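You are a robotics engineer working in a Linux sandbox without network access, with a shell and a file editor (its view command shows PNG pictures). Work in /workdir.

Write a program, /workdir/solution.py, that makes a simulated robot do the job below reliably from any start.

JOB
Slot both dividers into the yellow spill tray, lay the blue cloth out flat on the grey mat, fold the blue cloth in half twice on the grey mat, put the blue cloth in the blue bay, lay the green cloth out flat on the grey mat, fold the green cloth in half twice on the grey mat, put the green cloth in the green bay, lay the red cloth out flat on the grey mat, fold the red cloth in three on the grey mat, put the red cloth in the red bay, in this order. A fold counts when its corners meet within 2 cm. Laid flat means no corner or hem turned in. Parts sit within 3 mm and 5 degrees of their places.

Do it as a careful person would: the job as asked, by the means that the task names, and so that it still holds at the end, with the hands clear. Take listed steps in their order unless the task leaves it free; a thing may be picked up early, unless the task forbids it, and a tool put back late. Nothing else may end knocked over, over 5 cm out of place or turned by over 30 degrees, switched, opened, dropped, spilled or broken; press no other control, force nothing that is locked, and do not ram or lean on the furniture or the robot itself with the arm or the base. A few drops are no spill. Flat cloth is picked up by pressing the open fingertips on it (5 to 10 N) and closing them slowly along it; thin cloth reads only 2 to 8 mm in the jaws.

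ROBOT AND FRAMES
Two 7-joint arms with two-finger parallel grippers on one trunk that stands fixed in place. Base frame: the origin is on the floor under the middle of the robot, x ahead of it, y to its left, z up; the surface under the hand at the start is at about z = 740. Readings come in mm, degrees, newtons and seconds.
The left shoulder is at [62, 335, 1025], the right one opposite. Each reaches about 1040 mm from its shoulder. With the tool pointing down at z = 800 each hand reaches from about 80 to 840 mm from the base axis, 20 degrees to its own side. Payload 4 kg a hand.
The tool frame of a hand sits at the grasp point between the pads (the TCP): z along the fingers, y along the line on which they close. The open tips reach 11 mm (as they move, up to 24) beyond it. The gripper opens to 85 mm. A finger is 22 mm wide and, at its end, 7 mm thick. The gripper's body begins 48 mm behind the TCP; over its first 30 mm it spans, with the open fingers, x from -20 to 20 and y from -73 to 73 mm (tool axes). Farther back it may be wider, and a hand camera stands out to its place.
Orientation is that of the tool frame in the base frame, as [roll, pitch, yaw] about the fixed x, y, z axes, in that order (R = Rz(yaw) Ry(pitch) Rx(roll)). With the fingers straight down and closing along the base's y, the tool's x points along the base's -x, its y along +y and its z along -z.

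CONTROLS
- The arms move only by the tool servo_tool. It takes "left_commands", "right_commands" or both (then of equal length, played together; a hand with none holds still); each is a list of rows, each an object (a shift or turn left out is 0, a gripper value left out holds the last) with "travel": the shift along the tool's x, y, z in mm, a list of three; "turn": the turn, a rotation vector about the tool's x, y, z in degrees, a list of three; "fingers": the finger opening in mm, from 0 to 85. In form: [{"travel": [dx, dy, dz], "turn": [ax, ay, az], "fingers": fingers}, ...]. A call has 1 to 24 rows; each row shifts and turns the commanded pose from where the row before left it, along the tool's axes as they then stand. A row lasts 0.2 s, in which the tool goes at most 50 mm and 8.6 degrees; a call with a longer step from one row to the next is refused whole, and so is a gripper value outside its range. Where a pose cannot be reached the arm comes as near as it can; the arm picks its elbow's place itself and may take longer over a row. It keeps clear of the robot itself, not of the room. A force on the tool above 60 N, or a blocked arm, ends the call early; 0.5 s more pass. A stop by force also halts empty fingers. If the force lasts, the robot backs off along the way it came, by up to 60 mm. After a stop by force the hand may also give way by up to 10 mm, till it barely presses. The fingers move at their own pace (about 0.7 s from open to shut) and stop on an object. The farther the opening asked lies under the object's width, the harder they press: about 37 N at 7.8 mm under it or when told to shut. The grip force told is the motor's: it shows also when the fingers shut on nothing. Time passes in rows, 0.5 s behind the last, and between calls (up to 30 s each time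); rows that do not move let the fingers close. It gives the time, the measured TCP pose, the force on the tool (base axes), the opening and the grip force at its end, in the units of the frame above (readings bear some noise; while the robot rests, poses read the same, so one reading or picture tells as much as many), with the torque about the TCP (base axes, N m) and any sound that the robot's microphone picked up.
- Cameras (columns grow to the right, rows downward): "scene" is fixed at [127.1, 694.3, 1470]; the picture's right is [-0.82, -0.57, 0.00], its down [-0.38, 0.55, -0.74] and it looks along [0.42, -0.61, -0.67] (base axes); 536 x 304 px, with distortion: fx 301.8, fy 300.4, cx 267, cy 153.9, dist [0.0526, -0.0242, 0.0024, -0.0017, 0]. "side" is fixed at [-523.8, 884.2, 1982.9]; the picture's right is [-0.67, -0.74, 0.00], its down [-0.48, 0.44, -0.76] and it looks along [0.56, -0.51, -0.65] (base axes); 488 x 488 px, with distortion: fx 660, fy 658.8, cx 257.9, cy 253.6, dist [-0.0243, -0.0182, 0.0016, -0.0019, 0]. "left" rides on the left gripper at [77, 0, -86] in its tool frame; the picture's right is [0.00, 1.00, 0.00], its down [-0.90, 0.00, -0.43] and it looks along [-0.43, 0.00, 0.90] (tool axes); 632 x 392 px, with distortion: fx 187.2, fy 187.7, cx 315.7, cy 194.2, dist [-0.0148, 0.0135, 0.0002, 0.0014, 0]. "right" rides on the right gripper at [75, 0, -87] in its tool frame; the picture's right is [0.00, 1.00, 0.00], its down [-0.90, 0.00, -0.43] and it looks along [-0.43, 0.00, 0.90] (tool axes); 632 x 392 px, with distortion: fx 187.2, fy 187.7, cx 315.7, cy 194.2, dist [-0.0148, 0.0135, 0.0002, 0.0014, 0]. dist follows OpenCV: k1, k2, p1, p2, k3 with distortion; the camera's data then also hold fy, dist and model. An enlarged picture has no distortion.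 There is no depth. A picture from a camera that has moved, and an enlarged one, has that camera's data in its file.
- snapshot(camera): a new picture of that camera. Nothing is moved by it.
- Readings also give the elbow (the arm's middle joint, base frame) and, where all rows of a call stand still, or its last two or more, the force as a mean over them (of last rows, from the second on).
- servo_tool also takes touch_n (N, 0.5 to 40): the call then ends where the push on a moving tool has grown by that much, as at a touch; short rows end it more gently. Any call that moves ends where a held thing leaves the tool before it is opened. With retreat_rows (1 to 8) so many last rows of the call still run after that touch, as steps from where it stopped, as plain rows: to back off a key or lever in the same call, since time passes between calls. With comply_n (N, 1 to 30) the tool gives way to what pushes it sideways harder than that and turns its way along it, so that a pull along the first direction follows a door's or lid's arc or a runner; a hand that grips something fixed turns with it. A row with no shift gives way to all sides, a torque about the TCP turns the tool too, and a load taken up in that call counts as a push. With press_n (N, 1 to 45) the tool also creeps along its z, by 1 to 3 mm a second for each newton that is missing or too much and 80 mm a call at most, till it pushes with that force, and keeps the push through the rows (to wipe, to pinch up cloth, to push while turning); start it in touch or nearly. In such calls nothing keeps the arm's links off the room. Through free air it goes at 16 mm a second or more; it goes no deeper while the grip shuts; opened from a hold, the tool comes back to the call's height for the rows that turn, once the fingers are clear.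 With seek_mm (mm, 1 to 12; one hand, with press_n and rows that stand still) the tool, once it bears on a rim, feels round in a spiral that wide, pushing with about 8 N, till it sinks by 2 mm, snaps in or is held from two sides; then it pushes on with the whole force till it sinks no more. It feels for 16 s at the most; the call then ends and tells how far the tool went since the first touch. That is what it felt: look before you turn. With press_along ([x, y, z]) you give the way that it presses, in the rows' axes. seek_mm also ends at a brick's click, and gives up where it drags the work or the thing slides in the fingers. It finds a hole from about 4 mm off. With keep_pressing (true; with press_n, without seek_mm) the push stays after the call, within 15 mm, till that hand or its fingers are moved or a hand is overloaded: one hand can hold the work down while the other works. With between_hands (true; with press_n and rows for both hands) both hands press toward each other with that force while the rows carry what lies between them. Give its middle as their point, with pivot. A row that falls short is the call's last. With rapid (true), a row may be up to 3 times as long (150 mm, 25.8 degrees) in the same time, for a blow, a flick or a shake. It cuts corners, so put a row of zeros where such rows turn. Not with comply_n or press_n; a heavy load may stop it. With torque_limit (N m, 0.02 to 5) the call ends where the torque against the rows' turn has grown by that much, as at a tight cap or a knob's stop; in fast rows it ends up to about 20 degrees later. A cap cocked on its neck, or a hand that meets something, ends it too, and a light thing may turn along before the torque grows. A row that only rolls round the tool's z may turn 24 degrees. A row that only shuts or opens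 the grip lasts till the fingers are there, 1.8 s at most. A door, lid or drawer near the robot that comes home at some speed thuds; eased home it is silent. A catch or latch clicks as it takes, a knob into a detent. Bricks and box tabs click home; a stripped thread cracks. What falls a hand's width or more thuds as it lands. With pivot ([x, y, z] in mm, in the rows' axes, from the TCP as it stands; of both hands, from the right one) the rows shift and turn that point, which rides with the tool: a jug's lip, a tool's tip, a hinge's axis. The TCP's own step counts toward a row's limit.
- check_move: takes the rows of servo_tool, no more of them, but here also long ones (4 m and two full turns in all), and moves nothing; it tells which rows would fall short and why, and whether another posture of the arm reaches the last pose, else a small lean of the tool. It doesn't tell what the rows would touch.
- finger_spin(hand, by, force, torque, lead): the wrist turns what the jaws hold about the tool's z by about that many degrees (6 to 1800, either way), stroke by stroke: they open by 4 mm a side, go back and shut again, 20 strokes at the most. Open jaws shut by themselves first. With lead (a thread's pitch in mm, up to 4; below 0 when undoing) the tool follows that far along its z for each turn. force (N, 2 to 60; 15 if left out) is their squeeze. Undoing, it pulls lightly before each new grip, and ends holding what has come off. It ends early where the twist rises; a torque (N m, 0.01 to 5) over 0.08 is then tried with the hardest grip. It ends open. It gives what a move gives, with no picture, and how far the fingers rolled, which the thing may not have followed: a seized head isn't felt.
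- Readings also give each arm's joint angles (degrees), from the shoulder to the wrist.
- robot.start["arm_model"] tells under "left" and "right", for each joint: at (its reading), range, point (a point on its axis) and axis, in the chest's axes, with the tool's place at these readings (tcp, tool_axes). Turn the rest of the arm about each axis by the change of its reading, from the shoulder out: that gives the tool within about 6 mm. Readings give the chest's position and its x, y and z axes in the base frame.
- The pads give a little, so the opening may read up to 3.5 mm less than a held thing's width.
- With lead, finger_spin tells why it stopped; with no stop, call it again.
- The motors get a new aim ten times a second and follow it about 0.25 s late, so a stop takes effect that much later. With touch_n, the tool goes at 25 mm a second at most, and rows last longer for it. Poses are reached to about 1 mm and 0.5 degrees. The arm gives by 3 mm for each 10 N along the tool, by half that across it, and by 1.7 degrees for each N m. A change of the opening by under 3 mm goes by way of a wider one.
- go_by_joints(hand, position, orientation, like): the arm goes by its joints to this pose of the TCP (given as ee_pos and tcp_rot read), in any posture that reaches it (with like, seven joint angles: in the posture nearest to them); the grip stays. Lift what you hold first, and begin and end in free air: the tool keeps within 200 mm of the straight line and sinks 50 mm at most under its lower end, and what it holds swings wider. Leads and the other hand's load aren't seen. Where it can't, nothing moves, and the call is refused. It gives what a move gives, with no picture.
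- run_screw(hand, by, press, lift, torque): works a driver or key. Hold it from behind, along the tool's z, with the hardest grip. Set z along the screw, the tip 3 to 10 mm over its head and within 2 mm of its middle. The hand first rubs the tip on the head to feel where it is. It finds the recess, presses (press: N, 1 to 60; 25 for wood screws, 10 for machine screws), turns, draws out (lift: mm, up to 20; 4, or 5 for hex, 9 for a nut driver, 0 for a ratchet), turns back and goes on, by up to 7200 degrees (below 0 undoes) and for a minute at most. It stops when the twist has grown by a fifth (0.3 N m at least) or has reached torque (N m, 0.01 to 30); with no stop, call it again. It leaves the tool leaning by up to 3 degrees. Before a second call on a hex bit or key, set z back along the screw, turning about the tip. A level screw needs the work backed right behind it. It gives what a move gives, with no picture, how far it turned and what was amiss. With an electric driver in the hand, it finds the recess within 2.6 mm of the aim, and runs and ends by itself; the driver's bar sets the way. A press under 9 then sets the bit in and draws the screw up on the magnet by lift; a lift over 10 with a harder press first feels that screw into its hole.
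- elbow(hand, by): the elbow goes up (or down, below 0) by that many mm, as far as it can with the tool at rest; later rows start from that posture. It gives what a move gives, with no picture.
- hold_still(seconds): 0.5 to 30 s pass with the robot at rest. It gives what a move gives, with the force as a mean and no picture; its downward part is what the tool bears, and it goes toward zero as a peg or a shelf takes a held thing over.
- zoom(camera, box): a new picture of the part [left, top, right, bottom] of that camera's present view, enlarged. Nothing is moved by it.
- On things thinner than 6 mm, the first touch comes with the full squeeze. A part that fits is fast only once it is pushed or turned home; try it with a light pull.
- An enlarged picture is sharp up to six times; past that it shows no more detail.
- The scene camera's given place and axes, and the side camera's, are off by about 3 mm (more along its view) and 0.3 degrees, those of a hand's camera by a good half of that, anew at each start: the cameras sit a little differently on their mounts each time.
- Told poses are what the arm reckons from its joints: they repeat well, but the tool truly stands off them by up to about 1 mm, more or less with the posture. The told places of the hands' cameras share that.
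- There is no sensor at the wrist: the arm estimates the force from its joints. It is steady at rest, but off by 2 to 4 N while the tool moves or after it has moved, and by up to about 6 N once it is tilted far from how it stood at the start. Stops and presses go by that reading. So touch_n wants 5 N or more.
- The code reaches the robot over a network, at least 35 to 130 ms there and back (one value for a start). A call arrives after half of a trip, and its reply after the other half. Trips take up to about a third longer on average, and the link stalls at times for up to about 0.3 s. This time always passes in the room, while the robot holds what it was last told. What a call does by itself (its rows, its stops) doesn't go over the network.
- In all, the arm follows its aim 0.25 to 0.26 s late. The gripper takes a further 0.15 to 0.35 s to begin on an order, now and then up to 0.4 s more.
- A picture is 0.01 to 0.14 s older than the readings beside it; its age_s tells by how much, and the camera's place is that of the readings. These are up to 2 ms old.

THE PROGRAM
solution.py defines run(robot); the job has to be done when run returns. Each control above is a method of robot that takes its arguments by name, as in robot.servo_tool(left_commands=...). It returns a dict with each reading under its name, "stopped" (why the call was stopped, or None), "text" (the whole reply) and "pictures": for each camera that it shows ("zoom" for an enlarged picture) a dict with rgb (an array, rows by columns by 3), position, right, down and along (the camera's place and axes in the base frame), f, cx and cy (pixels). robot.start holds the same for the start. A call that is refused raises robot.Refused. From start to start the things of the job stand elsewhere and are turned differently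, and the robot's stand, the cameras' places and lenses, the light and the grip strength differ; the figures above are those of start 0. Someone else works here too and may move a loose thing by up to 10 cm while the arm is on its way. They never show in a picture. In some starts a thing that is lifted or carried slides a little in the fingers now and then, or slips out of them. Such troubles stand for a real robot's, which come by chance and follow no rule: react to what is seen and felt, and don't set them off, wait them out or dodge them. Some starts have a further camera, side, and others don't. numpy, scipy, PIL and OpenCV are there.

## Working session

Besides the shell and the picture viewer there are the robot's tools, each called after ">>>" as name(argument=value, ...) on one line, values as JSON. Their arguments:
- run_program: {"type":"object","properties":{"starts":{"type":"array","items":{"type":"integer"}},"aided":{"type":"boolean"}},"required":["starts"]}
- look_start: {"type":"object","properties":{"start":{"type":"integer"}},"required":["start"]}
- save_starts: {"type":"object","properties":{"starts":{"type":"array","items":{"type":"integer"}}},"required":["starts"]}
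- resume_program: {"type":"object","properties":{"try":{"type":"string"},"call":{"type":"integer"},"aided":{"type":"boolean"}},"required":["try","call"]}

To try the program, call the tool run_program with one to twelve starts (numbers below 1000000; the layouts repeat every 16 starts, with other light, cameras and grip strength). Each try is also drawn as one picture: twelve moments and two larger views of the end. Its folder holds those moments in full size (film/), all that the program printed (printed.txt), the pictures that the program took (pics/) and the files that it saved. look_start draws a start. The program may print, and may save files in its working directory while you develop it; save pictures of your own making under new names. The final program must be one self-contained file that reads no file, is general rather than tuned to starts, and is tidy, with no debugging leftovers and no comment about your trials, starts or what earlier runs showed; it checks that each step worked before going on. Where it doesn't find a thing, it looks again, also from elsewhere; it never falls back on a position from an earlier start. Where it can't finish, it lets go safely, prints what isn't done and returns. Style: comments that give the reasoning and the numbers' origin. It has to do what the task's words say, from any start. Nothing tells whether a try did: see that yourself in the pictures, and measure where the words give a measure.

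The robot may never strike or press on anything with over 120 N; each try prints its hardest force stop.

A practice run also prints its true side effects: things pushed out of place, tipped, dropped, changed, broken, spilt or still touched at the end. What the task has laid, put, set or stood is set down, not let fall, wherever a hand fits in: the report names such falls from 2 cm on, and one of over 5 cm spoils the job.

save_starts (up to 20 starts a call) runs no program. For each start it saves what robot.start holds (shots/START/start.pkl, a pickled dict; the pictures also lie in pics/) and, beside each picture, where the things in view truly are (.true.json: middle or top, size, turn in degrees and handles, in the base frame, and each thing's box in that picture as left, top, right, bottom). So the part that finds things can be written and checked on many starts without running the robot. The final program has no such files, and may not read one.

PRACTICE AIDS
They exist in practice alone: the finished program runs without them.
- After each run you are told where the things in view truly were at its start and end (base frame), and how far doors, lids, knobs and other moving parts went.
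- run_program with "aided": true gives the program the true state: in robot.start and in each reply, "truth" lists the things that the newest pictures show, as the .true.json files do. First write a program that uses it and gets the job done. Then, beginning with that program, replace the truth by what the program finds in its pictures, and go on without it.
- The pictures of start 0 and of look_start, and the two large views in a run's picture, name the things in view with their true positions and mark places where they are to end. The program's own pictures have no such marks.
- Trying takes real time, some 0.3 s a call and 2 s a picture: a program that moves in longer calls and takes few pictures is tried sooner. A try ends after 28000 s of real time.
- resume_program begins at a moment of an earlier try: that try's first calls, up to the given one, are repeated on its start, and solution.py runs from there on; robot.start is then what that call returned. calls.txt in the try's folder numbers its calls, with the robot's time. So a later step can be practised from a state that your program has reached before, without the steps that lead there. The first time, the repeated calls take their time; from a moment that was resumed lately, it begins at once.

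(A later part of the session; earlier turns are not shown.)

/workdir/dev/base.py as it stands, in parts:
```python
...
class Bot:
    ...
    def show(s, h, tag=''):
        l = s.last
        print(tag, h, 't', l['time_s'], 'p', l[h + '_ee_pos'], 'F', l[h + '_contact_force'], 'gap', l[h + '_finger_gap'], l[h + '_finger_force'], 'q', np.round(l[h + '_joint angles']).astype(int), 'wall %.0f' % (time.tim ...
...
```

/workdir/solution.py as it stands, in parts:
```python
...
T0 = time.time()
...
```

View /tmp/m.png

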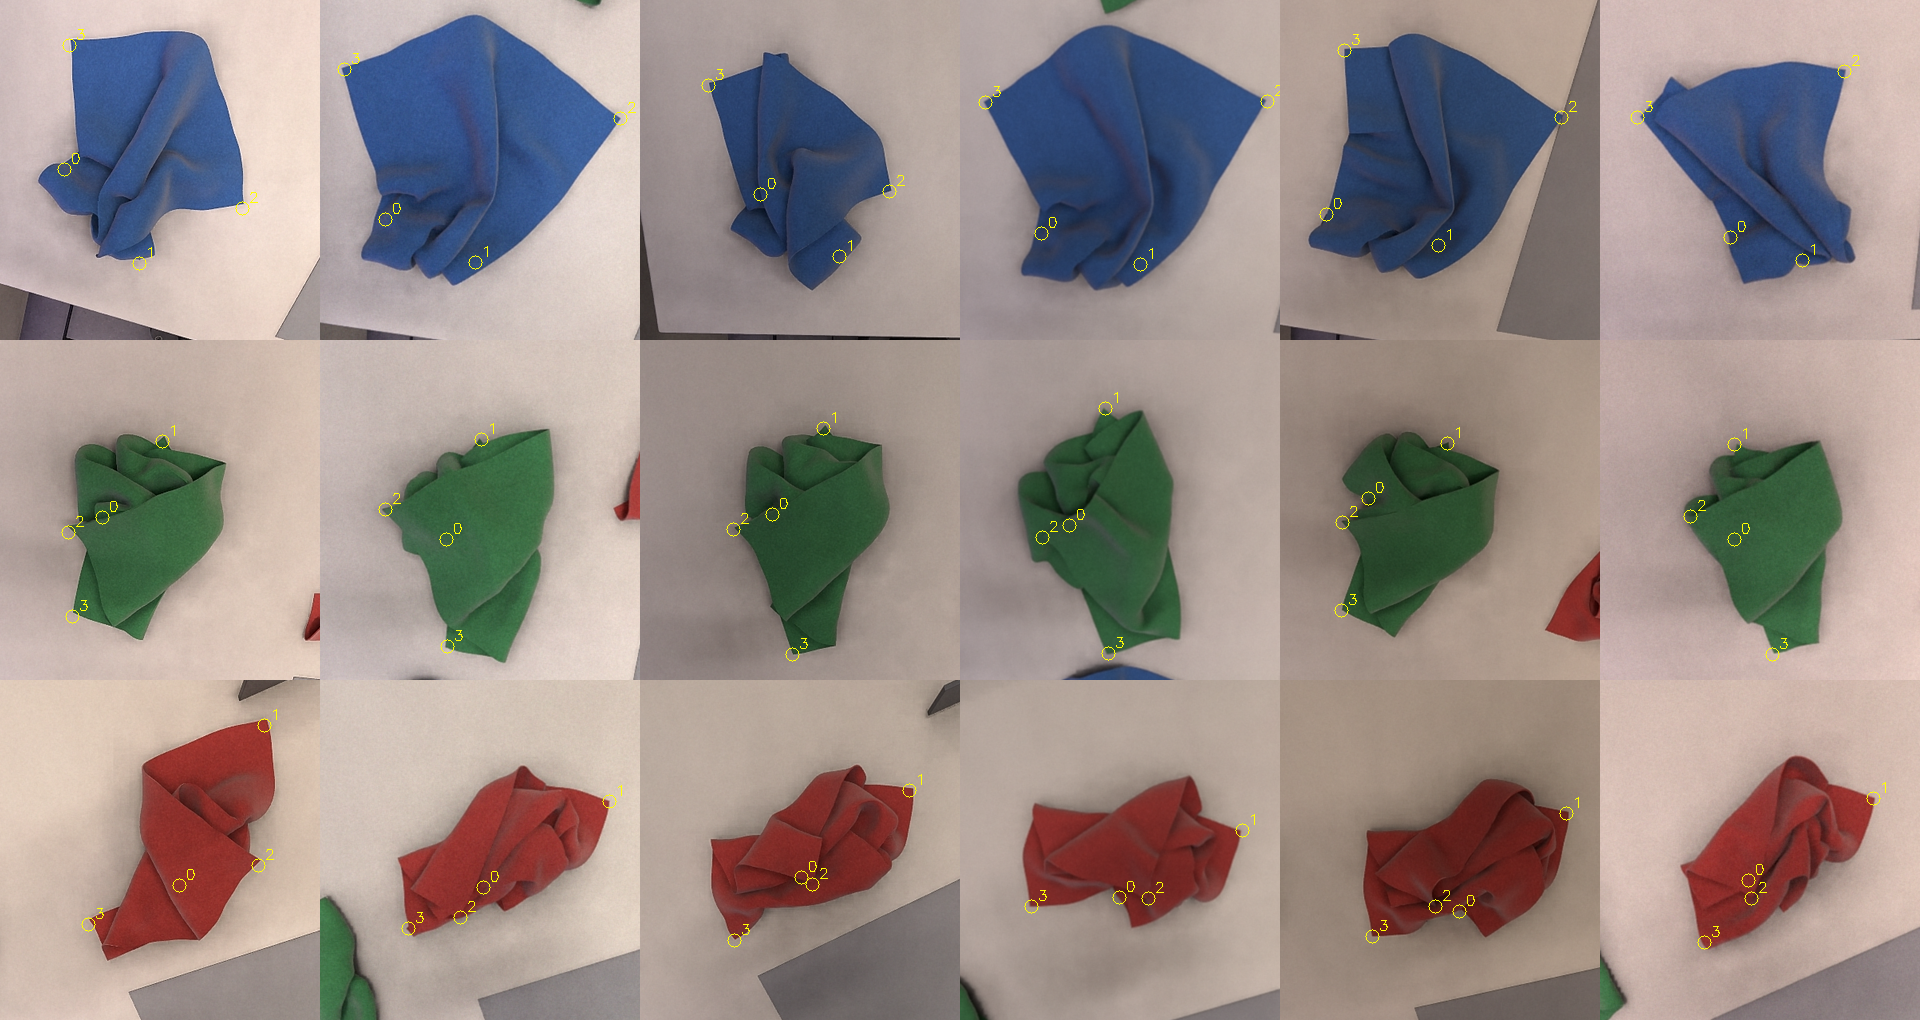

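```bash
cd /workdir
cat > dev/a_core.py <<'E'
import numpy as np
import cv2
from scipy import ndimage, optimize
from scipy.spatial.transform import Rotation

HANDS = ('left', 'right')
UP = np.array([0., 0., 1.])


class Trouble(Exception):
    """A step has failed; the text tells which."""


# ---------------------------------------------------------------- geometry

def vec(*parts):
    return np.hstack(parts).astype(float)


def unit(v):
    return np.asarray(v, float) / max(np.linalg.norm(v), 1e-9)


def norm(v):
    return float(np.linalg.norm(v))


def heading(v):
    return float(np.degrees(np.arctan2(v[1], v[0])))


def along(degrees):
    return vec(np.cos(np.radians(degrees)), np.sin(np.radians(degrees)))


def normal(v):
    return vec(-v[1], v[0])


def wrap(degrees, period=360.):
    return (degrees + period / 2) % period - period / 2


def turn_about(axis, degrees):
    return Rotation.from_rotvec(unit(axis) * np.radians(degrees)).as_matrix()


def tipped(lean, toward):
    """The turn that tips downward fingers by `lean` degrees toward the heading `toward`."""
    return turn_about(vec(-normal(along(toward)), 0), lean)


def hand_down(camera_side, lean=0., toward=0.):
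    """Fingers down, with the hand camera (the tool's x) on the side of the given heading."""
    return tipped(lean, toward) @ turn_about(UP, camera_side) @ np.diag([1., -1., -1.])


def box_round(centre, half, z):
    return np.array([vec(centre[:2] + half * vec(i, j), z) for i in (-1, 1) for j in (-1, 1)])


# ---------------------------------------------------------------- cameras

def project(pic, points):
    """Pixels of base-frame points; points behind the camera land far outside the picture."""
    d = np.asarray(points, float) - pic['position']
    depth = np.maximum(d @ pic['along'], 1e-3)
    x, y = np.clip(d @ pic['right'] / depth, -3, 3), np.clip(d @ pic['down'] / depth, -3, 3)
    if pic.get('dist') is not None:
        k1, k2, p1, p2, k3 = pic['dist']
        r2 = x * x + y * y
        gain = 1 + np.minimum(r2, 4) * (k1 + np.minimum(r2, 4) * (k2 + np.minimum(r2, 4) * k3))
        x, y = (x * gain + 2 * p1 * x * y + p2 * (r2 + 2 * x * x),
                y * gain + p1 * (r2 + 2 * y * y) + 2 * p2 * x * y)
    return np.stack([pic['f'] * x + pic['cx'], pic.get('fy', pic['f']) * y + pic['cy']], -1)


def sample(pic, points, image=None):
    """The picture's values at base-frame points (a grid of them), and which of them are in view."""
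    image = pic['rgb'] if image is None else image
    uv = project(pic, points).astype(np.float32)
    seen = (uv[..., 0] >= 0) & (uv[..., 0] <= image.shape[1] - 1) & (uv[..., 1] >= 0) & (uv[..., 1] <= image.shape[0] - 1)
    return cv2.remap(image, uv[..., 0], uv[..., 1], cv2.INTER_LINEAR, borderMode=cv2.BORDER_REPLICATE), seen


class Plan:
    """A picture redrawn as a map of the level plane at height z: columns along x, rows along y."""

    def __init__(self, pic, low, high, z, cell):
        self.pic, self.low, self.z, self.cell = pic, vec(low), z, cell
        x, y = np.meshgrid(np.arange(low[0], high[0], cell), np.arange(low[1], high[1], cell))
        self.xy = np.stack([x, y], -1)
        self.rgb, self.seen = sample(pic, np.dstack([x, y, np.full_like(x, z)]))

    def to_mm(self, pixels):
        return self.low + np.asarray(pixels, float) * self.cell

    def to_px(self, points):
        return (np.asarray(points, float)[..., :2] - self.low) / self.cell


# ---------------------------------------------------------------- arms

class Chain:
    """The arm model of robot.start, to choose poses that the arm reaches with its elbow up."""

    def __init__(self, start, hand):
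        model = start['arm_model'][hand]
        chest, axes = vec(start['chest position']), np.array(start['chest axes']).T
        self.at = vec(model['at'])
        self.points = np.array(model['point']) @ axes.T + chest
        self.axes = np.array([unit(axes @ a) for a in model['axis']])
        self.tcp, self.rot = axes @ model['tcp'] + chest, axes @ np.array(model['tool_axes']).T
        self.shoulder = self.points[0][:2]

    def forward(self, joints):
        turns = Rotation.from_rotvec(self.axes * np.radians(joints - self.at)[:, None]).as_matrix()
        rot, shift, points, axes = np.eye(3), np.zeros(3), [], []
        for point, axis, turn in zip(self.points, self.axes, turns):
            points.append(rot @ point + shift)
            axes.append(rot @ axis)
            shift = shift + rot @ (point - turn @ point)
            rot = rot @ turn
        return rot @ self.tcp + shift, rot @ self.rot, np.array(points), np.array(axes)

    def solve(self, pos, rot):
        """Joint angles with the upper arm unrolled (elbow straight up), or None if out of easy reach."""
        joints = vec(0, 30, 0, 80, 0, 70, 0)
        for _ in range(50):
            at, turned, points, axes = self.forward(joints)
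            error = vec(pos - at, 200 * Rotation.from_matrix(rot @ turned.T).as_rotvec())
            if norm(error) < 0.5:
                joints = wrap(joints)
                # Some ten degrees inside the ranges, and 20 from a stretched elbow.
                easy = 20 < joints[3] < 138 and abs(joints[4]) < 150 and abs(joints[5]) < 110 and abs(joints[6]) < 155
                return joints if easy else None
            jacobian = np.vstack([np.cross(axes, at - points).T, 200 * axes.T])
            jacobian[:, 2] = 0
            step = jacobian.T @ np.linalg.solve(jacobian @ jacobian.T + 25 * np.eye(6), error)
            joints = joints + np.degrees(step * min(1, 0.4 / max(np.abs(step).max(), 1e-9)))
        return None


class Rig:
    """The robot, moved by poses in the base frame."""

    def __init__(self, robot):
        self.robot, self.reply = robot, robot.start
        self.chain = {h: Chain(robot.start, h) for h in HANDS}
        self.mount = {}
        for h in HANDS:
            pic, rot = robot.start['pictures'][h], self.rot(h)
            self.mount[h] = dict(pic, position=rot.T @ (pic['position'] - self.pos(h)),
                                 **{k: rot.T @ pic[k] for k in ('right', 'down', 'along')})

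    def call(self, control, **arguments):
        reply = getattr(self.robot, control)(**arguments)
        if 'left_ee_pos' in reply:
            self.reply = reply
        return reply

    def pos(self, hand):
        return vec(self.reply[hand + '_ee_pos'])

    def rot(self, hand):
        return Rotation.from_euler('xyz', self.reply[hand + '_tcp_rot'], degrees=True).as_matrix()

    def gap(self, hand):
        return self.reply[hand + '_finger_gap']

    def force(self, hand):
        return vec(self.reply[hand + '_contact_force'])

    def outward(self, hand, point):
        """Heading from the shoulder to the point. With the camera on that side the wrist roll is mid-range."""
        return heading(point[:2] - self.chain[hand].shoulder)

    def reaches(self, hand, pos, rot):
        return self.chain[hand].solve(pos, rot) is not None

    def reset_posture(self, hand, pos, rot):
        self.call('go_by_joints', hand=hand, position=pos.tolist(), like=self.chain[hand].solve(pos, rot).tolist(),
                  orientation=Rotation.from_matrix(rot).as_euler('xyz', degrees=True).tolist())

    def _tilt_and_spin(self, hand, pos, rot):
        """An orientation as a tilt of the fingers and a spin about the vertical. The spin is counted
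        round the middle of the wrist's range, so that a turn never passes the wrist's end stop."""
        axis = np.cross(-UP, rot[:, 2])
        tilt = unit(axis) * np.arctan2(norm(axis), -rot[2, 2])
        spin = heading(Rotation.from_rotvec(-tilt).apply(rot[:, 0]))
        middle = self.outward(hand, pos - 300 * rot[:, 2])
        return vec(tilt, middle + wrap(spin - middle))

    def move(self, ways, step=48., fingers=None, **options):
        """Move one hand or both together through lists of poses (position, orientation; None keeps
        it), at most `step` mm a row. Returns why the move was stopped, or None."""
        ways = {h: w if isinstance(w, list) else [w] for h, w in ways.items()}
        states = {h: [vec(self.pos(h), self._tilt_and_spin(h, self.pos(h), self.rot(h)))] for h in ways}
        for k in range(max(len(w) for w in ways.values())):
            goals, count = {}, 1
            for h, way in ways.items():
                pos, rot = way[min(k, len(way) - 1)]
                last = states[h][-1]
                goals[h] = vec(last[:3] if pos is None else pos,
                               last[3:] if rot is None else self._tilt_and_spin(h, last[:3] if pos is None else pos, rot))
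                change = goals[h] - last
                # A row may turn 8.6 degrees.
                turn = np.hypot(np.degrees(norm(change[3:6])), change[6])
                count = max(count, int(np.ceil(norm(change[:3]) / step - 1e-6)), int(np.ceil(turn / 8.)))
            for h in ways:
                states[h] += list(np.linspace(states[h][-1], goals[h], count + 1)[1:])
        rows = {}
        for h, track in states.items():
            rots = [Rotation.from_rotvec(s[3:6]).as_matrix() @ hand_down(s[6]) for s in track]
            rows[h] = [{'travel': (r0.T @ (s1 - s0)[:3]).tolist(),
                        'turn': Rotation.from_matrix(r0.T @ r1).as_rotvec(degrees=True).tolist()}
                       for s0, s1, r0, r1 in zip(track, track[1:], rots, rots[1:])]
            opening = fingers.get(h) if isinstance(fingers, dict) else fingers
            if opening is not None:
                rows[h][0]['fingers'] = float(opening)
        return self.play(rows, **options)

    def play(self, rows, **options):
        for first in range(0, len(next(iter(rows.values()))), 24):
            self.call('servo_tool', **{h + '_commands': r[first:first + 24] for h, r in rows.items()}, **options)
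            if self.reply['stopped']:
                return self.reply['stopped']
        return None

    def set_fingers(self, hands, *openings, **options):
        return self.play({h: [{'fingers': float(w)} for w in openings] for h in hands}, **options)

    def camera(self, hand, pos=None, rot=None):
        """The hand camera's data with the tool at the given pose, or as it stands."""
        pos, rot = (self.pos(hand), self.rot(hand)) if pos is None else (pos, rot)
        mount = self.mount[hand]
        return dict(mount, position=pos + rot @ mount['position'], **{k: rot @ mount[k] for k in ('right', 'down', 'along')})

    def snapshot(self, camera):
        return self.call('snapshot', camera=camera)['pictures'][camera]

    def close_up(self, hand, points):
        """An enlarged picture of the hand's camera that takes in the points."""
        cam = self.camera(hand)
        size = vec(cam['rgb'].shape[1::-1])
        uv = project(cam, points)
        # An enlargement is sharp up to six times.
        half = np.minimum(np.maximum(np.ptp(uv, axis=0), size / 6), size) / 2
        middle = np.clip((uv.min(0) + uv.max(0)) / 2, half, size - half)
        box = np.round(vec(middle - half, middle + half)).astype(int).tolist()
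        return self.call('zoom', camera=hand, box=box)['pictures']['zoom']

    def view_pose(self, hand, point, distance, camera_side=None):
        """A pose that shows the point clear of the fingers, as nearly from above as the reach allows."""
        out = self.outward(hand, point)
        for lean in (0, 8, 16, 24, 32, 40, 48):
            rot = hand_down(out if camera_side is None else camera_side, lean, out)
            # The part of the picture above the fingers has its middle 4 degrees off the tool's z.
            pos = point - rot @ (distance * unit([-0.07, 0, 1]) + self.mount[hand]['position'])
            if self.reaches(hand, pos, rot):
                return pos, rot
        raise Trouble('no view of a thing at %s' % np.round(point))
E
cat > dev/dbg.py <<'E'

# ======== DEV ONLY
import pickle, time, os, re, traceback
np.set_printoptions(precision=1, suppress=True, linewidth=200)
TRUTH = {}; T0 = time.time(); NPIC = [0]; TAG = ['']
LOG = open('log.txt', 'w')
def log(*a):
    print('%4.0f' % (time.time() - T0), *a, file=LOG, flush=True)
_call = Rig.call
def call(self, control, **kw):
    r = _call(self, control, **kw)
    self.n = getattr(self, 'n', 0) + 1
    for t in r.get('truth') or []: TRUTH[t['name']] = t
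    ex = [l for l in r['text'].split('\n') if not l.startswith(('left_', 'right_', 'chest', 'time_s', 'taken', 'stops so')) and 'joints allow' not in l and 'of its own' not in l]
    if control in ('zoom', 'snapshot'):
        pic = list(r['pictures'].values())[0]
        pickle.dump(dict(pic=pic, truth=r.get('truth'), tag=TAG[0], reply={k: v for k, v in self.reply.items() if k not in ('pictures', 'text', 'truth')}), open('p%03d.pkl' % self.n, 'wb'))
        log('#%d' % self.n, control, kw['camera'], TAG[0])
    else:
        hs = [h for h in HANDS if h + '_commands' in kw or kw.get('hand') == h]
        log('#%d' % self.n, 't=%.1f' % r['time_s'], {k: v for k, v in kw.items() if 'commands' not in k and k not in ('position', 'orientation', 'like')} or '', *['%s p=%s F=%s gap=%s q=%s' % (h[0].upper(), self.pos(h), self.force(h), self.gap(h), np.round(r[h + '_joint angles']).astype(int)) for h in hs], ('!! ' + ' | '.join(ex)) if ex else '')
    return r
Rig.call = call
def dev_start(robot):
    if 'arm_model' not in robot.start:
        log('resumed', list(robot.start))
    for t in robot.start.get('truth') or []: TRUTH[t['name']] = t
    log(os.getcwd())
def tc(c): return np.array(TRUTH[c + ' cloth']['own_corners'], float)
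E
cat > dev/x1.py <<'E'
def grasp_pose(rig, h, xy, closing, z):
    out = rig.outward(h, xy)
    side = out + wrap(closing + 90 - out, 180)
    for lean in (0, 6, 12, 18, 24, 30):
        rot = hand_down(side, lean, out)
        pos = vec(xy, z) - 24 * rot[:, 2]
        if rig.reaches(h, pos, rot): return pos, rot
    raise Trouble('reach')
def pinch(rig, spec, width=40):
    G = {h: grasp_pose(rig, h, xy, c, 741) for h, (xy, c) in spec.items()}
    rig.move({h: [(vec(p[:2], max(850, min(rig.pos(h)[2], 900))), r), (p - 7 * r[:, 2], r)] for h, (p, r) in G.items()}, fingers=width)
    rig.set_fingers(spec, *([width] * 4 + list(np.arange(width - 4, 0, -4)) + [0, 0]), press_n=7)
def look(rig, h, c, X, half=190):
    rig.move({h: rig.view_pose(h, X, 400)}, fingers=85)
    p = rig.close_up(h, box_round(X, half, 741)); log(c, tc(c).tolist(), TRUTH[c + ' cloth']['lies_open'])
    return p
def drag(rig, h, mat, sgn=1):
    r = hand_down(0)
    p = rig.pos(h)
    rig.move({h: [(vec(p[:2], 900), None), (vec((p[:2] + mat[:2]) / 2, 1150), r), (vec(mat[0], mat[1] - 130, 1150), r)]}, step=40)
    rig.move({h: [(vec(mat[0], mat[1] - 130, 1090), r), (vec(mat[0], mat[1] + 30, 930), r), (vec(mat[0], mat[1] + 150, 800), r), (vec(mat[0], mat[1] + 220, 772), r)]}, step=30)
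    rig.set_fingers([h], 50, 50)
    rig.move({h: (rig.pos(h) + [0, 0, 80], None)})
def run(robot):
    dev_start(robot); rig = Rig(robot)
    n = int(re.findall(r'\d+', os.getcwd())[-1]) if 'start' in os.getcwd() else 0
    mat = vec(TRUTH['grey mat']['top'])
    c = {375: 'blue', 425: 'green', 475: 'red'}[int(mat[0])]
    rig.reset_posture('left', *rig.view_pose('left', vec(TRUTH[c + ' cloth']['centre']), 340))
    rig.reset_posture('right', vec(mat[0], -300, 1000), hand_down(0))
    if c != 'blue':
        pass
    k = 3
    for it in range(3):
        K = tc(c); ctr = vec(TRUTH[c + ' cloth']['centre'])
        d = unit((ctr - K[k])[:2])
        pinch(rig, {'left': (K[k][:2] + 28 * d, heading(d))})
        drag(rig, 'left', mat)
        look(rig, 'left', c, mat + [0, 40, 0])
        k = (k + 2) % 4
E
cat dev/a_core.py dev/dbg.py dev/x1.py > solution.py
```

```text
(no output)
```

>>> run_program(starts=[4,0,9,1,2], aided=true)

```text
start 4: the program ran to its end; ended at 89 s after 26 calls; force stops 0; side effects: none; picture: runs/005_start4/film.png
truly, at the start (base frame, mm): long divider middle [751.0, -164.0, 760.0], turned -78.0 degrees; short divider middle [623.0, -165.0, 765.0], turned -87.0 degrees; blue cloth middle [387.0, 436.0, 759.0], its own corners [[368.0, 489.0, 741.0], [326.0, 406.0, 741.0], [416.0, 316.0, 742.0], [457.0, 512.0, 741.0]], 38% lying open; grey mat top [375.0, 110.0, 741.0], turned -90.0 degrees; blue bay top [319.0, -172.0, 744.0], turned -90.0 degrees; green cloth middle [664.0, 370.0, 756.0], its own corners [[679.0, 399.0, 741.0], [723.0, 331.0, 751.0], [671.0, 432.0, 776.0], [573.0, 435.0, 741.0]], 25% lying open; green bay top [490.0, -172.0, 744.0], turned -90.0 degrees; red cloth middle [610.0, 176.0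, 758.0], its own corners [[587.0, 196.0, 741.0], [643.0, 82.0, 742.0], [571.0, 225.0, 768.0], [570.0, 296.0, 741.0]], 23% lying open; red bay top [405.0, -324.0, 744.0], turned -90.0 degrees; spill tray middle [405.0, -240.0, 757.0], turned -90.0 degrees; divider stand middle [644.0, -164.0, 748.0], turned -87.0 degrees
truly, at the end (base frame, mm): long divider middle [751.0, -164.0, 760.0], turned -78.0 degrees; short divider middle [623.0, -165.0, 765.0], turned -87.0 degrees; blue cloth middle [370.0, 179.0, 748.0], its own corners [[381.0, 134.0, 744.0], [328.0, 14.0, 742.0], [505.0, 137.0, 744.0], [377.0, 317.0, 761.0]], 67% lying open; grey mat top [375.0, 110.0, 741.0], turned -90.0 degrees; blue bay top [319.0, -172.0, 744.0], turned -90.0 degrees; green cloth middle [664.0, 370.0, 756.0], its own corners [[679.0, 399.0, 741.0], [723.0, 331.0, 751.0], [671.0, 432.0, 776.0], [573.0, 435.0, 741.0]], 25% lying open; green bay top [490.0, -172.0, 744.0], turned -90.0 degrees; red cloth middle [610.0, 176.0, 758.0], its own corners [[587.0, 196.0, 741.0], [643.0, 82.0, 742.0], [571.0, 225.0, 768.0], [570.0, 296.0, 741.0]], 23% lying open; red bay top [405.0, -324.0, 744.0], turned -90.0 degrees; spill tray middle [405.0, -240.0, 757.0], turned -90.0 degrees; divider stand middle [644.0, -164.0, 748.0], turned -87.0 degrees

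start 0: the program ran to its end; ended at 90 s after 26 calls; force stops 0; side effects: none; picture: runs/005_start0/film.png
truly, at the start (base frame, mm): long divider middle [787.0, -132.0, 760.0], turned -90.0 degrees; short divider middle [673.0, -217.0, 765.0], turned -84.0 degrees; blue cloth middle [387.0, 435.0, 757.0], its own corners [[378.0, 500.0, 741.0], [314.0, 404.0, 743.0], [398.0, 325.0, 743.0], [471.0, 517.0, 741.0]], 36% lying open; grey mat top [425.0, 60.0, 741.0], turned -90.0 degrees; blue bay top [369.0, -222.0, 744.0], turned -90.0 degrees; green cloth middle [704.0, 400.0, 755.0], its own corners [[713.0, 438.0, 741.0], [775.0, 392.0, 741.0], [700.0, 462.0, 773.0], [620.0, 463.0, 741.0]], 26% lying open; green bay top [540.0, -222.0, 744.0], turned -90.0 degrees; red cloth middle [686.0, 115.0, 758.0], its own corners [[669.0, 129.0, 741.0], [765.0, 20.0, 742.0], [666.0, 57.0, 781.0], [664.0, 231.0, 742.0]], 27% lying open; red bay top [455.0, -374.0, 744.0], turned -90.0 degrees; spill tray middle [455.0, -290.0, 757.0], turned -90.0 degrees; divider stand middle [694.0, -214.0, 748.0], turned -84.0 degrees
truly, at the end (base frame, mm): long divider middle [787.0, -132.0, 760.0], turned -90.0 degrees; short divider middle [673.0, -217.0, 765.0], turned -84.0 degrees; blue cloth middle [387.0, 435.0, 757.0], its own corners [[378.0, 500.0, 741.0], [314.0, 404.0, 743.0], [398.0, 325.0, 743.0], [471.0, 517.0, 741.0]], 36% lying open; grey mat top [425.0, 60.0, 741.0], turned -90.0 degrees; blue bay top [369.0, -222.0, 744.0], turned -90.0 degrees; green cloth middle [441.0, 130.0, 752.0], its own corners [[364.0, 98.0, 742.0], [514.0, -16.0, 742.0], [455.0, 87.0, 742.0], [425.0, 269.0, 764.0]], 58% lying open; green bay top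 [540.0, -222.0, 744.0], turned -90.0 degrees; red cloth middle [686.0, 115.0, 758.0], its own corners [[669.0, 129.0, 741.0], [765.0, 20.0, 742.0], [666.0, 57.0, 781.0], [664.0, 231.0, 742.0]], 27% lying open; red bay top [455.0, -374.0, 744.0], turned -90.0 degrees; spill tray middle [455.0, -290.0, 757.0], turned -90.0 degrees; divider stand middle [694.0, -214.0, 748.0], turned -84.0 degrees

start 9: the program ran to its end; ended at 89 s after 26 calls; force stops 0; side effects: none; picture: runs/005_start9/film.png
truly, at the start (base frame, mm): long divider middle [811.0, -153.0, 760.0], turned -128.0 degrees; short divider middle [691.0, -164.0, 765.0], turned -94.0 degrees; blue cloth middle [404.0, 391.0, 756.0], its own corners [[366.0, 468.0, 741.0], [356.0, 356.0, 741.0], [481.0, 275.0, 745.0], [495.0, 463.0, 741.0]], 41% lying open; grey mat top [425.0, 110.0, 741.0], turned -90.0 degrees; blue bay top [369.0, -172.0, 744.0], turned -90.0 degrees; green cloth middle [737.0, 438.0, 753.0], its own corners [[755.0, 484.0, 741.0], [806.0, 422.0, 742.0], [733.0, 502.0, 758.0], [650.0, 500.0, 741.0]], 25% lying open; green bay top [540.0, -172.0, 744.0], turned -90.0 degrees; red cloth middle [704.0, 178.0, 758.0], its own corners [[666.0, 199.0, 741.0], [727.0, 85.0, 742.0], [679.0, 218.0, 764.0], [662.0, 293.0, 741.0]], 24% lying open; red bay top [455.0, -324.0, 744.0], turned -90.0 degrees; spill tray middle [455.0, -240.0, 757.0], turned -90.0 degrees; divider stand middle [713.0, -166.0, 748.0], turned -94.0 degrees
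truly, at the end (base frame, mm): long divider middle [811.0, -153.0, 760.0], turned -128.0 degrees; short divider middle [691.0, -164.0, 765.0], turned -94.0 degrees; blue cloth middle [404.0, 398.0, 756.0], its own corners [[362.0, 470.0, 741.0], [362.0, 358.0, 741.0], [472.0, 294.0, 741.0], [502.0, 463.0, 741.0]], 38% lying open; grey mat top [425.0, 110.0, 741.0], turned -90.0 degrees; blue bay top [369.0, -172.0, 744.0], turned -90.0 degrees; green cloth middle [423.0, 208.0, 747.0], its own corners [[546.0, 183.0, 742.0], [399.0, 40.0, 742.0], [417.0, 141.0, 743.0], [424.0, 302.0, 757.0]], 67% lying open; green bay top [540.0, -172.0, 744.0], turned -90.0 degrees; red cloth middle [704.0, 178.0, 758.0], its own corners [[666.0, 199.0, 741.0], [727.0, 85.0, 742.0], [679.0, 218.0, 764.0], [662.0, 293.0, 741.0]], 24% lying open; red bay top [455.0, -324.0, 744.0], turned -90.0 degrees; spill tray middle [455.0, -240.0, 757.0], turned -90.0 degrees; divider stand middle [713.0, -166.0, 748.0], turned -94.0 degrees

start 1: the program ran to its end; ended at 92 s after 26 calls; force stops 0; side effects: none; picture: runs/005_start1/film.png
truly, at the start (base frame, mm): long divider middle [771.0, -281.0, 765.0], turned -108.0 degrees; short divider middle [729.0, -267.0, 765.0], turned -108.0 degrees; blue cloth middle [445.0, 393.0, 754.0], its own corners [[407.0, 454.0, 741.0], [381.0, 362.0, 741.0], [520.0, 265.0, 746.0], [518.0, 496.0, 741.0]], 48% lying open; grey mat top [475.0, 10.0, 741.0], turned -90.0 degrees; blue bay top [419.0, -272.0, 744.0], turned -90.0 degrees; green cloth middle [697.0, 333.0, 754.0], its own corners [[696.0, 364.0, 741.0], [770.0, 334.0, 741.0], [719.0, 409.0, 769.0], [597.0, 367.0, 741.0]], 27% lying open; green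 bay top [590.0, -272.0, 744.0], turned -90.0 degrees; red cloth middle [757.0, 106.0, 757.0], its own corners [[735.0, 132.0, 741.0], [772.0, -6.0, 742.0], [715.0, 162.0, 759.0], [721.0, 220.0, 741.0]], 23% lying open; red bay top [505.0, -424.0, 744.0], turned -90.0 degrees; spill tray middle [505.0, -340.0, 757.0], turned -90.0 degrees; divider stand middle [750.0, -274.0, 748.0], turned -108.0 degrees
truly, at the end (base frame, mm): long divider middle [771.0, -281.0, 765.0], turned -108.0 degrees; short divider middle [729.0, -267.0, 765.0], turned -108.0 degrees; blue cloth middle [445.0, 393.0, 754.0], its own corners [[407.0, 454.0, 741.0], [381.0, 362.0, 741.0], [520.0, 265.0, 746.0], [518.0, 496.0, 741.0]], 48% lying open; grey mat top [475.0, 10.0, 741.0], turned -90.0 degrees; blue bay top [419.0, -272.0, 744.0], turned -90.0 degrees; green cloth middle [697.0, 333.0, 754.0], its own corners [[696.0, 364.0, 741.0], [770.0, 334.0, 741.0], [719.0, 409.0, 769.0], [597.0, 367.0, 741.0]], 27% lying open; green bay top [590.0, -272.0, 744.0], turned -90.0 degrees; red cloth middle [465.0, 93.0, 749.0], its own corners [[461.0, 62.0, 742.0], [435.0, -65.0, 742.0], [623.0, 37.0, 742.0], [472.0, 200.0, 755.0]], 63% lying open; red bay top [505.0, -424.0, 744.0], turned -90.0 degrees; spill tray middle [505.0, -340.0, 757.0], turned -90.0 degrees; divider stand middle [750.0, -274.0, 748.0], turned -108.0 degrees

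start 2: the program ran to its end; ended at 68 s after 27 calls; force stops 0; side effects: none; picture: runs/005_start2/film.png
truly, at the start (base frame, mm): long divider middle [758.0, -299.0, 765.0], turned -95.0 degrees; short divider middle [714.0, -295.0, 765.0], turned -95.0 degrees; blue cloth middle [423.0, 335.0, 757.0], its own corners [[426.0, 369.0, 742.0], [373.0, 296.0, 741.0], [430.0, 255.0, 741.0], [505.0, 408.0, 742.0]], 26% lying open; grey mat top [475.0, -40.0, 741.0], turned -90.0 degrees; blue bay top [419.0, -322.0, 744.0], turned -90.0 degrees; green cloth middle [791.0, 272.0, 755.0], its own corners [[807.0, 308.0, 741.0], [870.0, 258.0, 741.0], [794.0, 340.0, 770.0], [675.0, 303.0, 741.0]], 26% lying open; green bay top [590.0, -322.0, 744.0], turned -90.0 degrees; red cloth middle [712.0, 9.0, 757.0], its own corners [[698.0, 31.0, 741.0], [723.0, -98.0, 742.0], [687.0, 24.0, 774.0], [672.0, 127.0, 741.0]], 25% lying open; red bay top [505.0, -474.0, 744.0], turned -90.0 degrees; spill tray middle [505.0, -390.0, 757.0], turned -90.0 degrees; divider stand middle [736.0, -297.0, 748.0], turned -95.0 degrees
truly, at the end (base frame, mm): long divider middle [758.0, -299.0, 765.0], turned -95.0 degrees; short divider middle [714.0, -295.0, 765.0], turned -95.0 degrees; blue cloth middle [423.0, 335.0, 757.0], its own corners [[426.0, 369.0, 742.0], [373.0, 296.0, 741.0], [430.0, 255.0, 741.0], [505.0, 408.0, 742.0]], 26% lying open; grey mat top [475.0, -40.0, 741.0], turned -90.0 degrees; blue bay top [419.0, -322.0, 744.0], turned -90.0 degrees; green cloth middle [791.0, 272.0, 755.0], its own corners [[807.0, 308.0, 741.0], [870.0, 258.0, 741.0], [794.0, 340.0, 770.0], [675.0, 303.0, 741.0]], 26% lying open; green bay top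 [590.0, -322.0, 744.0], turned -90.0 degrees; red cloth middle [471.0, -103.0, 757.0], its own corners [[430.0, -79.0, 742.0], [491.0, -175.0, 745.0], [537.0, -120.0, 742.0], [516.0, -33.0, 749.0]], 25% lying open; red bay top [505.0, -474.0, 744.0], turned -90.0 degrees; spill tray middle [505.0, -390.0, 757.0], turned -90.0 degrees; divider stand middle [736.0, -297.0, 748.0], turned -95.0 degrees
```

```bash
cd /workdir; cut -c1-220 runs/005_start0/log.txt; tail -qn1 runs/005_*/log.txt
```

```text
   0 /workdir/runs/005_start0
   8 #1 t=8.8 {'hand': 'left'} L p=[ 651.8  393.4 1006.3] F=[-2.1 -1.5  0.9] gap=85.2 q=[-6 42  0 52  0 86  0] 
  16 #2 t=16.8 {'hand': 'right'} R p=[ 424.8 -300.1 1000.1] F=[ 0.7 -0.1 -0.1] gap=85.2 q=[  4  11  -1 103   0  66  -4] 
  20 #3 t=19.2  L p=[642.7 446.7 772.2] F=[-2.4  0.   2.6] gap=40.0 q=[ -7  54   9  73  -9  54 -35] 
  48 #4 t=29.4 {'press_n': 7} L p=[644.  446.8 766.2] F=[-2.   0.5  5.9] gap=2.0 q=[ -7  55   9  73  -9  52 -35] 
  69 #5 t=34.3  L p=[ 424.2  -68.2 1148.3] F=[-1.5  0.5  0.2] gap=2.0 q=[ 45  35  -7  39   4 106 -49] 
  90 #6 t=38.7  L p=[427.3 278.7 771.5] F=[-2.8  0.   1.1] gap=2.0 q=[  4  35  -5 121   6  24 -13] 
  95 #7 t=40.4  L p=[427.3 278.9 771.5] F=[-4.1  0.8  0.9] gap=49.7 q=[  4  35  -4 121   6  24 -13] 
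  97 #8 t=41.4  L p=[427.  279.5 852.2] F=[-0.8 -0.6 -0.7] gap=49.7 q=[  3  25  -6 117   4  38 -11] 
  99 #9 t=43.1  L p=[ 384.6  124.2 1051.6] F=[-1.2 -0.7 -0.4] gap=85.2 q=[ 17  12 -19  92   4  76  -4] 
 100 #10 zoom left 
 100 green [[541.0, 94.0, 742.0], [370.0, 38.0, 749.0], [470.0, 244.0, 745.0], [423.0, 311.0, 741.0]] 0.54
 103 #11 t=45.1  L p=[378.9  63.6 771.9] F=[-1.1 -0.7  0.8] gap=39.6 q=[ 31  39 -12 112  15  30 -36] 
 128 #12 t=53.7 {'press_n': 7} L p=[379.4  65.5 768.4] F=[-3.1  2.6  7.3] gap=2.9 q=[ 31  40 -12 112  15  30 -36] 
 145 #13 t=57.2  L p=[ 423.7  -70.5 1148.6] F=[-1.4  1.5  0.3] gap=2.3 q=[ 43  36 -14  39   8 107 -51] 
 169 #14 t=61.6  L p=[424.6 277.3 768.8] F=[-1.2 -0.7  1.5] gap=2.9 q=[  0  36 -10 121  13  24 -20] 
 175 #15 t=63.3  L p=[424.3 277.  769.2] F=[-2.1 -0.2  0.5] gap=49.7 q=[  1  36 -10 121  13  24 -20] 
 177 #16 t=64.3  L p=[424.8 276.3 849.7] F=[-2.  -0.5  2.1] gap=49.7 q=[ -3  26 -14 117   9  38 -17] 
 179 #17 t=66.1  L p=[ 384.6  125.7 1051.8] F=[-0.4  0.5  0.1] gap=85.2 q=[ 10  13 -28  93   6  76  -6] 
 180 #18 zoom left 
 180 green [[503.0, 85.0, 747.0], [422.0, 264.0, 747.0], [478.0, 80.0, 742.0], [352.0, -17.0, 742.0]] 0.44
 183 #19 t=68.5  L p=[359.5   8.8 771.7] F=[-2.4 -1.1  2.7] gap=40.4 q=[ 35  42 -18 107  21  35 -47] 
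 210 #20 t=77.6 {'press_n': 7} L p=[360.5  10.1 767.2] F=[-0.1  2.1  7.1] gap=2.9 q=[ 35  42 -18 107  22  34 -47] 
 225 #21 t=81.1  L p=[ 424.5  -68.6 1147.2] F=[-0.9  0.3  0. ] gap=2.3 q=[ 41  36 -18  39  11 106 -53] 
 239 #22 t=85.4  L p=[425.6 278.9 771.5] F=[-0.1 -1.6  0.9] gap=2.3 q=[ -2  36 -13 121  18  24 -26] 
 243 #23 t=87.0  L p=[425.7 278.8 771.6] F=[ 0.2 -1.7  1.3] gap=50.1 q=[ -2  36 -13 121  18  24 -26] 
 245 #24 t=87.9  L p=[425.4 278.8 851.4] F=[-2.   0.   0.9] gap=50.1 q=[ -8  26 -20 117  14  39 -22] 
 247 #25 t=89.7  L p=[ 385.9  124.5 1052.5] F=[-1.6  1.1  0.8] gap=85.2 q=[  5  14 -35  92   8  77  -9] 
 248 #26 zoom left 
 248 green [[364.0, 98.0, 742.0], [514.0, -16.0, 742.0], [455.0, 87.0, 742.0], [425.0, 269.0, 764.0]] 0.58
 248 green [[364.0, 98.0, 742.0], [514.0, -16.0, 742.0], [455.0, 87.0, 742.0], [425.0, 269.0, 764.0]] 0.58
 281 red [[461.0, 62.0, 742.0], [435.0, -65.0, 742.0], [623.0, 37.0, 742.0], [472.0, 200.0, 755.0]] 0.63
 195 red [[430.0, -79.0, 742.0], [491.0, -175.0, 745.0], [537.0, -120.0, 742.0], [516.0, -33.0, 749.0]] 0.25
 234 blue [[381.0, 134.0, 744.0], [328.0, 14.0, 742.0], [505.0, 137.0, 744.0], [377.0, 317.0, 761.0]] 0.67
 255 green [[546.0, 183.0, 742.0], [399.0, 40.0, 742.0], [417.0, 141.0, 743.0], [424.0, 302.0, 757.0]] 0.67
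```

```bash
cd /workdir; cat > dev/show.py <<'E'
import sys,pickle,glob,os; sys.path.insert(0,'/workdir/dev')
from a_core import *
# usage: show.py cols size files...   (map view: far = up, left = left)
cols,size=int(sys.argv[1]),int(sys.argv[2]); ims=[]
for f in sys.argv[3:]:
    D=pickle.load(open(f,'rb')); p=D['pic']
    if os.environ.get('RAW'):
        im=p['rgb'][...,::-1].copy(); im=cv2.resize(im,(size,size*392//632),interpolation=cv2.INTER_AREA)
    else:
        H,W=p['rgb'].shape[:2]
        ray=p['along']+p['right']*(W/2-p['cx'])/p['f']+p['down']*(H/2-p['cy'])/p['f']
        t=(741-p['position'][2])/ray[2]; c=p['position']+t*ray; half=float(os.environ.get('HALF',0)) or abs(t)*H/p['f']/2*1.05
        pl=Plan(p,c[:2]-half,c[:2]+half,742,2*half/size)
        im=np.ascontiguousarray((pl.rgb*pl.seen[...,None])[:size,:size].transpose(1,0,2)[::-1,::-1,::-1])
        for t in D.get('truth') or []:
            if 'own_corners' in t:
                for k,X in enumerate(np.array(t['own_corners'],float)):
                    X=p['position']+(X-p['position'])*(742-p['position'][2])/(X[2]-p['position'][2])
                    u=pl.to_px(X); q=(int(size-1-u[1]),int(size-1-u[0]))
                    cv2.circle(im,q,6,(0,255,255),1); cv2.putText(im,str(k),(q[0]+6,q[1]-6),0,.45,(0,255,255),1)
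    s=f.split('/')[-2].split('_')[-1][5:]+':'+f.split('/')[-1][1:-4]+' '+str(D.get('tag',''))
    cv2.putText(im,s,(3,14),0,0.45,(0,0,0),3);cv2.putText(im,s,(3,14),0,0.45,(255,255,255),1)
    ims.append(im)
H=max(i.shape[0] for i in ims);W=max(i.shape[1] for i in ims)
m=np.zeros(((len(ims)+cols-1)//cols*H,cols*W,3),np.uint8)
for k,i in enumerate(ims): m[k//cols*H:k//cols*H+i.shape[0],k%cols*W:k%cols*W+i.shape[1]]=i
cv2.imwrite('/tmp/m.png',m)
E
python3 dev/show.py 6 300 runs/005_start{4,0,9,1,2}/p0*.pkl; cut -c1-200 runs/005_start2/log.txt | head -12
```

```text
   0 /workdir/runs/005_start2
   8 #1 t=8.5 {'hand': 'left'} L p=[635.2  46.7 998.7] F=[0.5 1.9 1.4] gap=85.3 q=[26 43  0 53  0 76  0] 
  15 #2 t=16.5 {'hand': 'right'} R p=[ 475.2 -300.3  999.8] F=[0.6 0.8 0.1] gap=85.3 q=[ 2 17 -2 95  1 68 -5] 
  21 #3 t=19.6  L p=[680.8 100.2 772. ] F=[-0.2  0.6  0.8] gap=39.6 q=[ 23  63   8  52  -8  65 -35] 
  34 #4 t=23.8 {'press_n': 7} L p=[682.8  98.6 767.2] F=[ 0.6 -1.   7.7] gap=2.8 q=[ 23  64   8  52  -9  65 -34] 
  48 #5 t=27.4  L p=[ 584.7   33.5 1125. ] F=[1.6 0.7 1.5] gap=2.8 q=[ 30  49   5  15  -4 116 -30] !! left hand out of reach, approached as far as the arm can: row 11 (row 11: joint 6 at its end (1 is
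  54 #6 t=29.2  L p=[ 512.3  -99.5 1101.7] F=[-0.4  1.2  0.6] gap=2.8 q=[ 44  56   4   6  -4 118 -44] !! left hand out of reach, approached as far as the arm can: row 6 (row 6: joint 6 at its end (1 i
  58 #7 t=30.2  L p=[ 512.4  -75.8 1092.2] F=[0.3 0.5 0.8] gap=2.8 q=[ 41  46  -1  27   1 106 -42] 
  64 #8 t=32.0  L p=[ 512.   -76.1 1092.4] F=[-0.1  0.8  0.3] gap=50.4 q=[ 42  46  -1  28   1 106 -43] 
  65 #9 t=33.0  L p=[ 511.5  -75.9 1127.1] F=[0.1 2.1 0.4] gap=50.4 q=[ 42  51  -1  10   0 118 -42] !! left hand out of reach, approached as far as the arm can: row 1 (row 1: joint 6 at its end (1 is 
  67 #10 t=34.9  L p=[ 438.7   30.9 1050.9] F=[2.3 0.1 1.6] gap=85.3 q=[ 32  24 -10  75   4  81  -3] 
  68 #11 zoom left 
```

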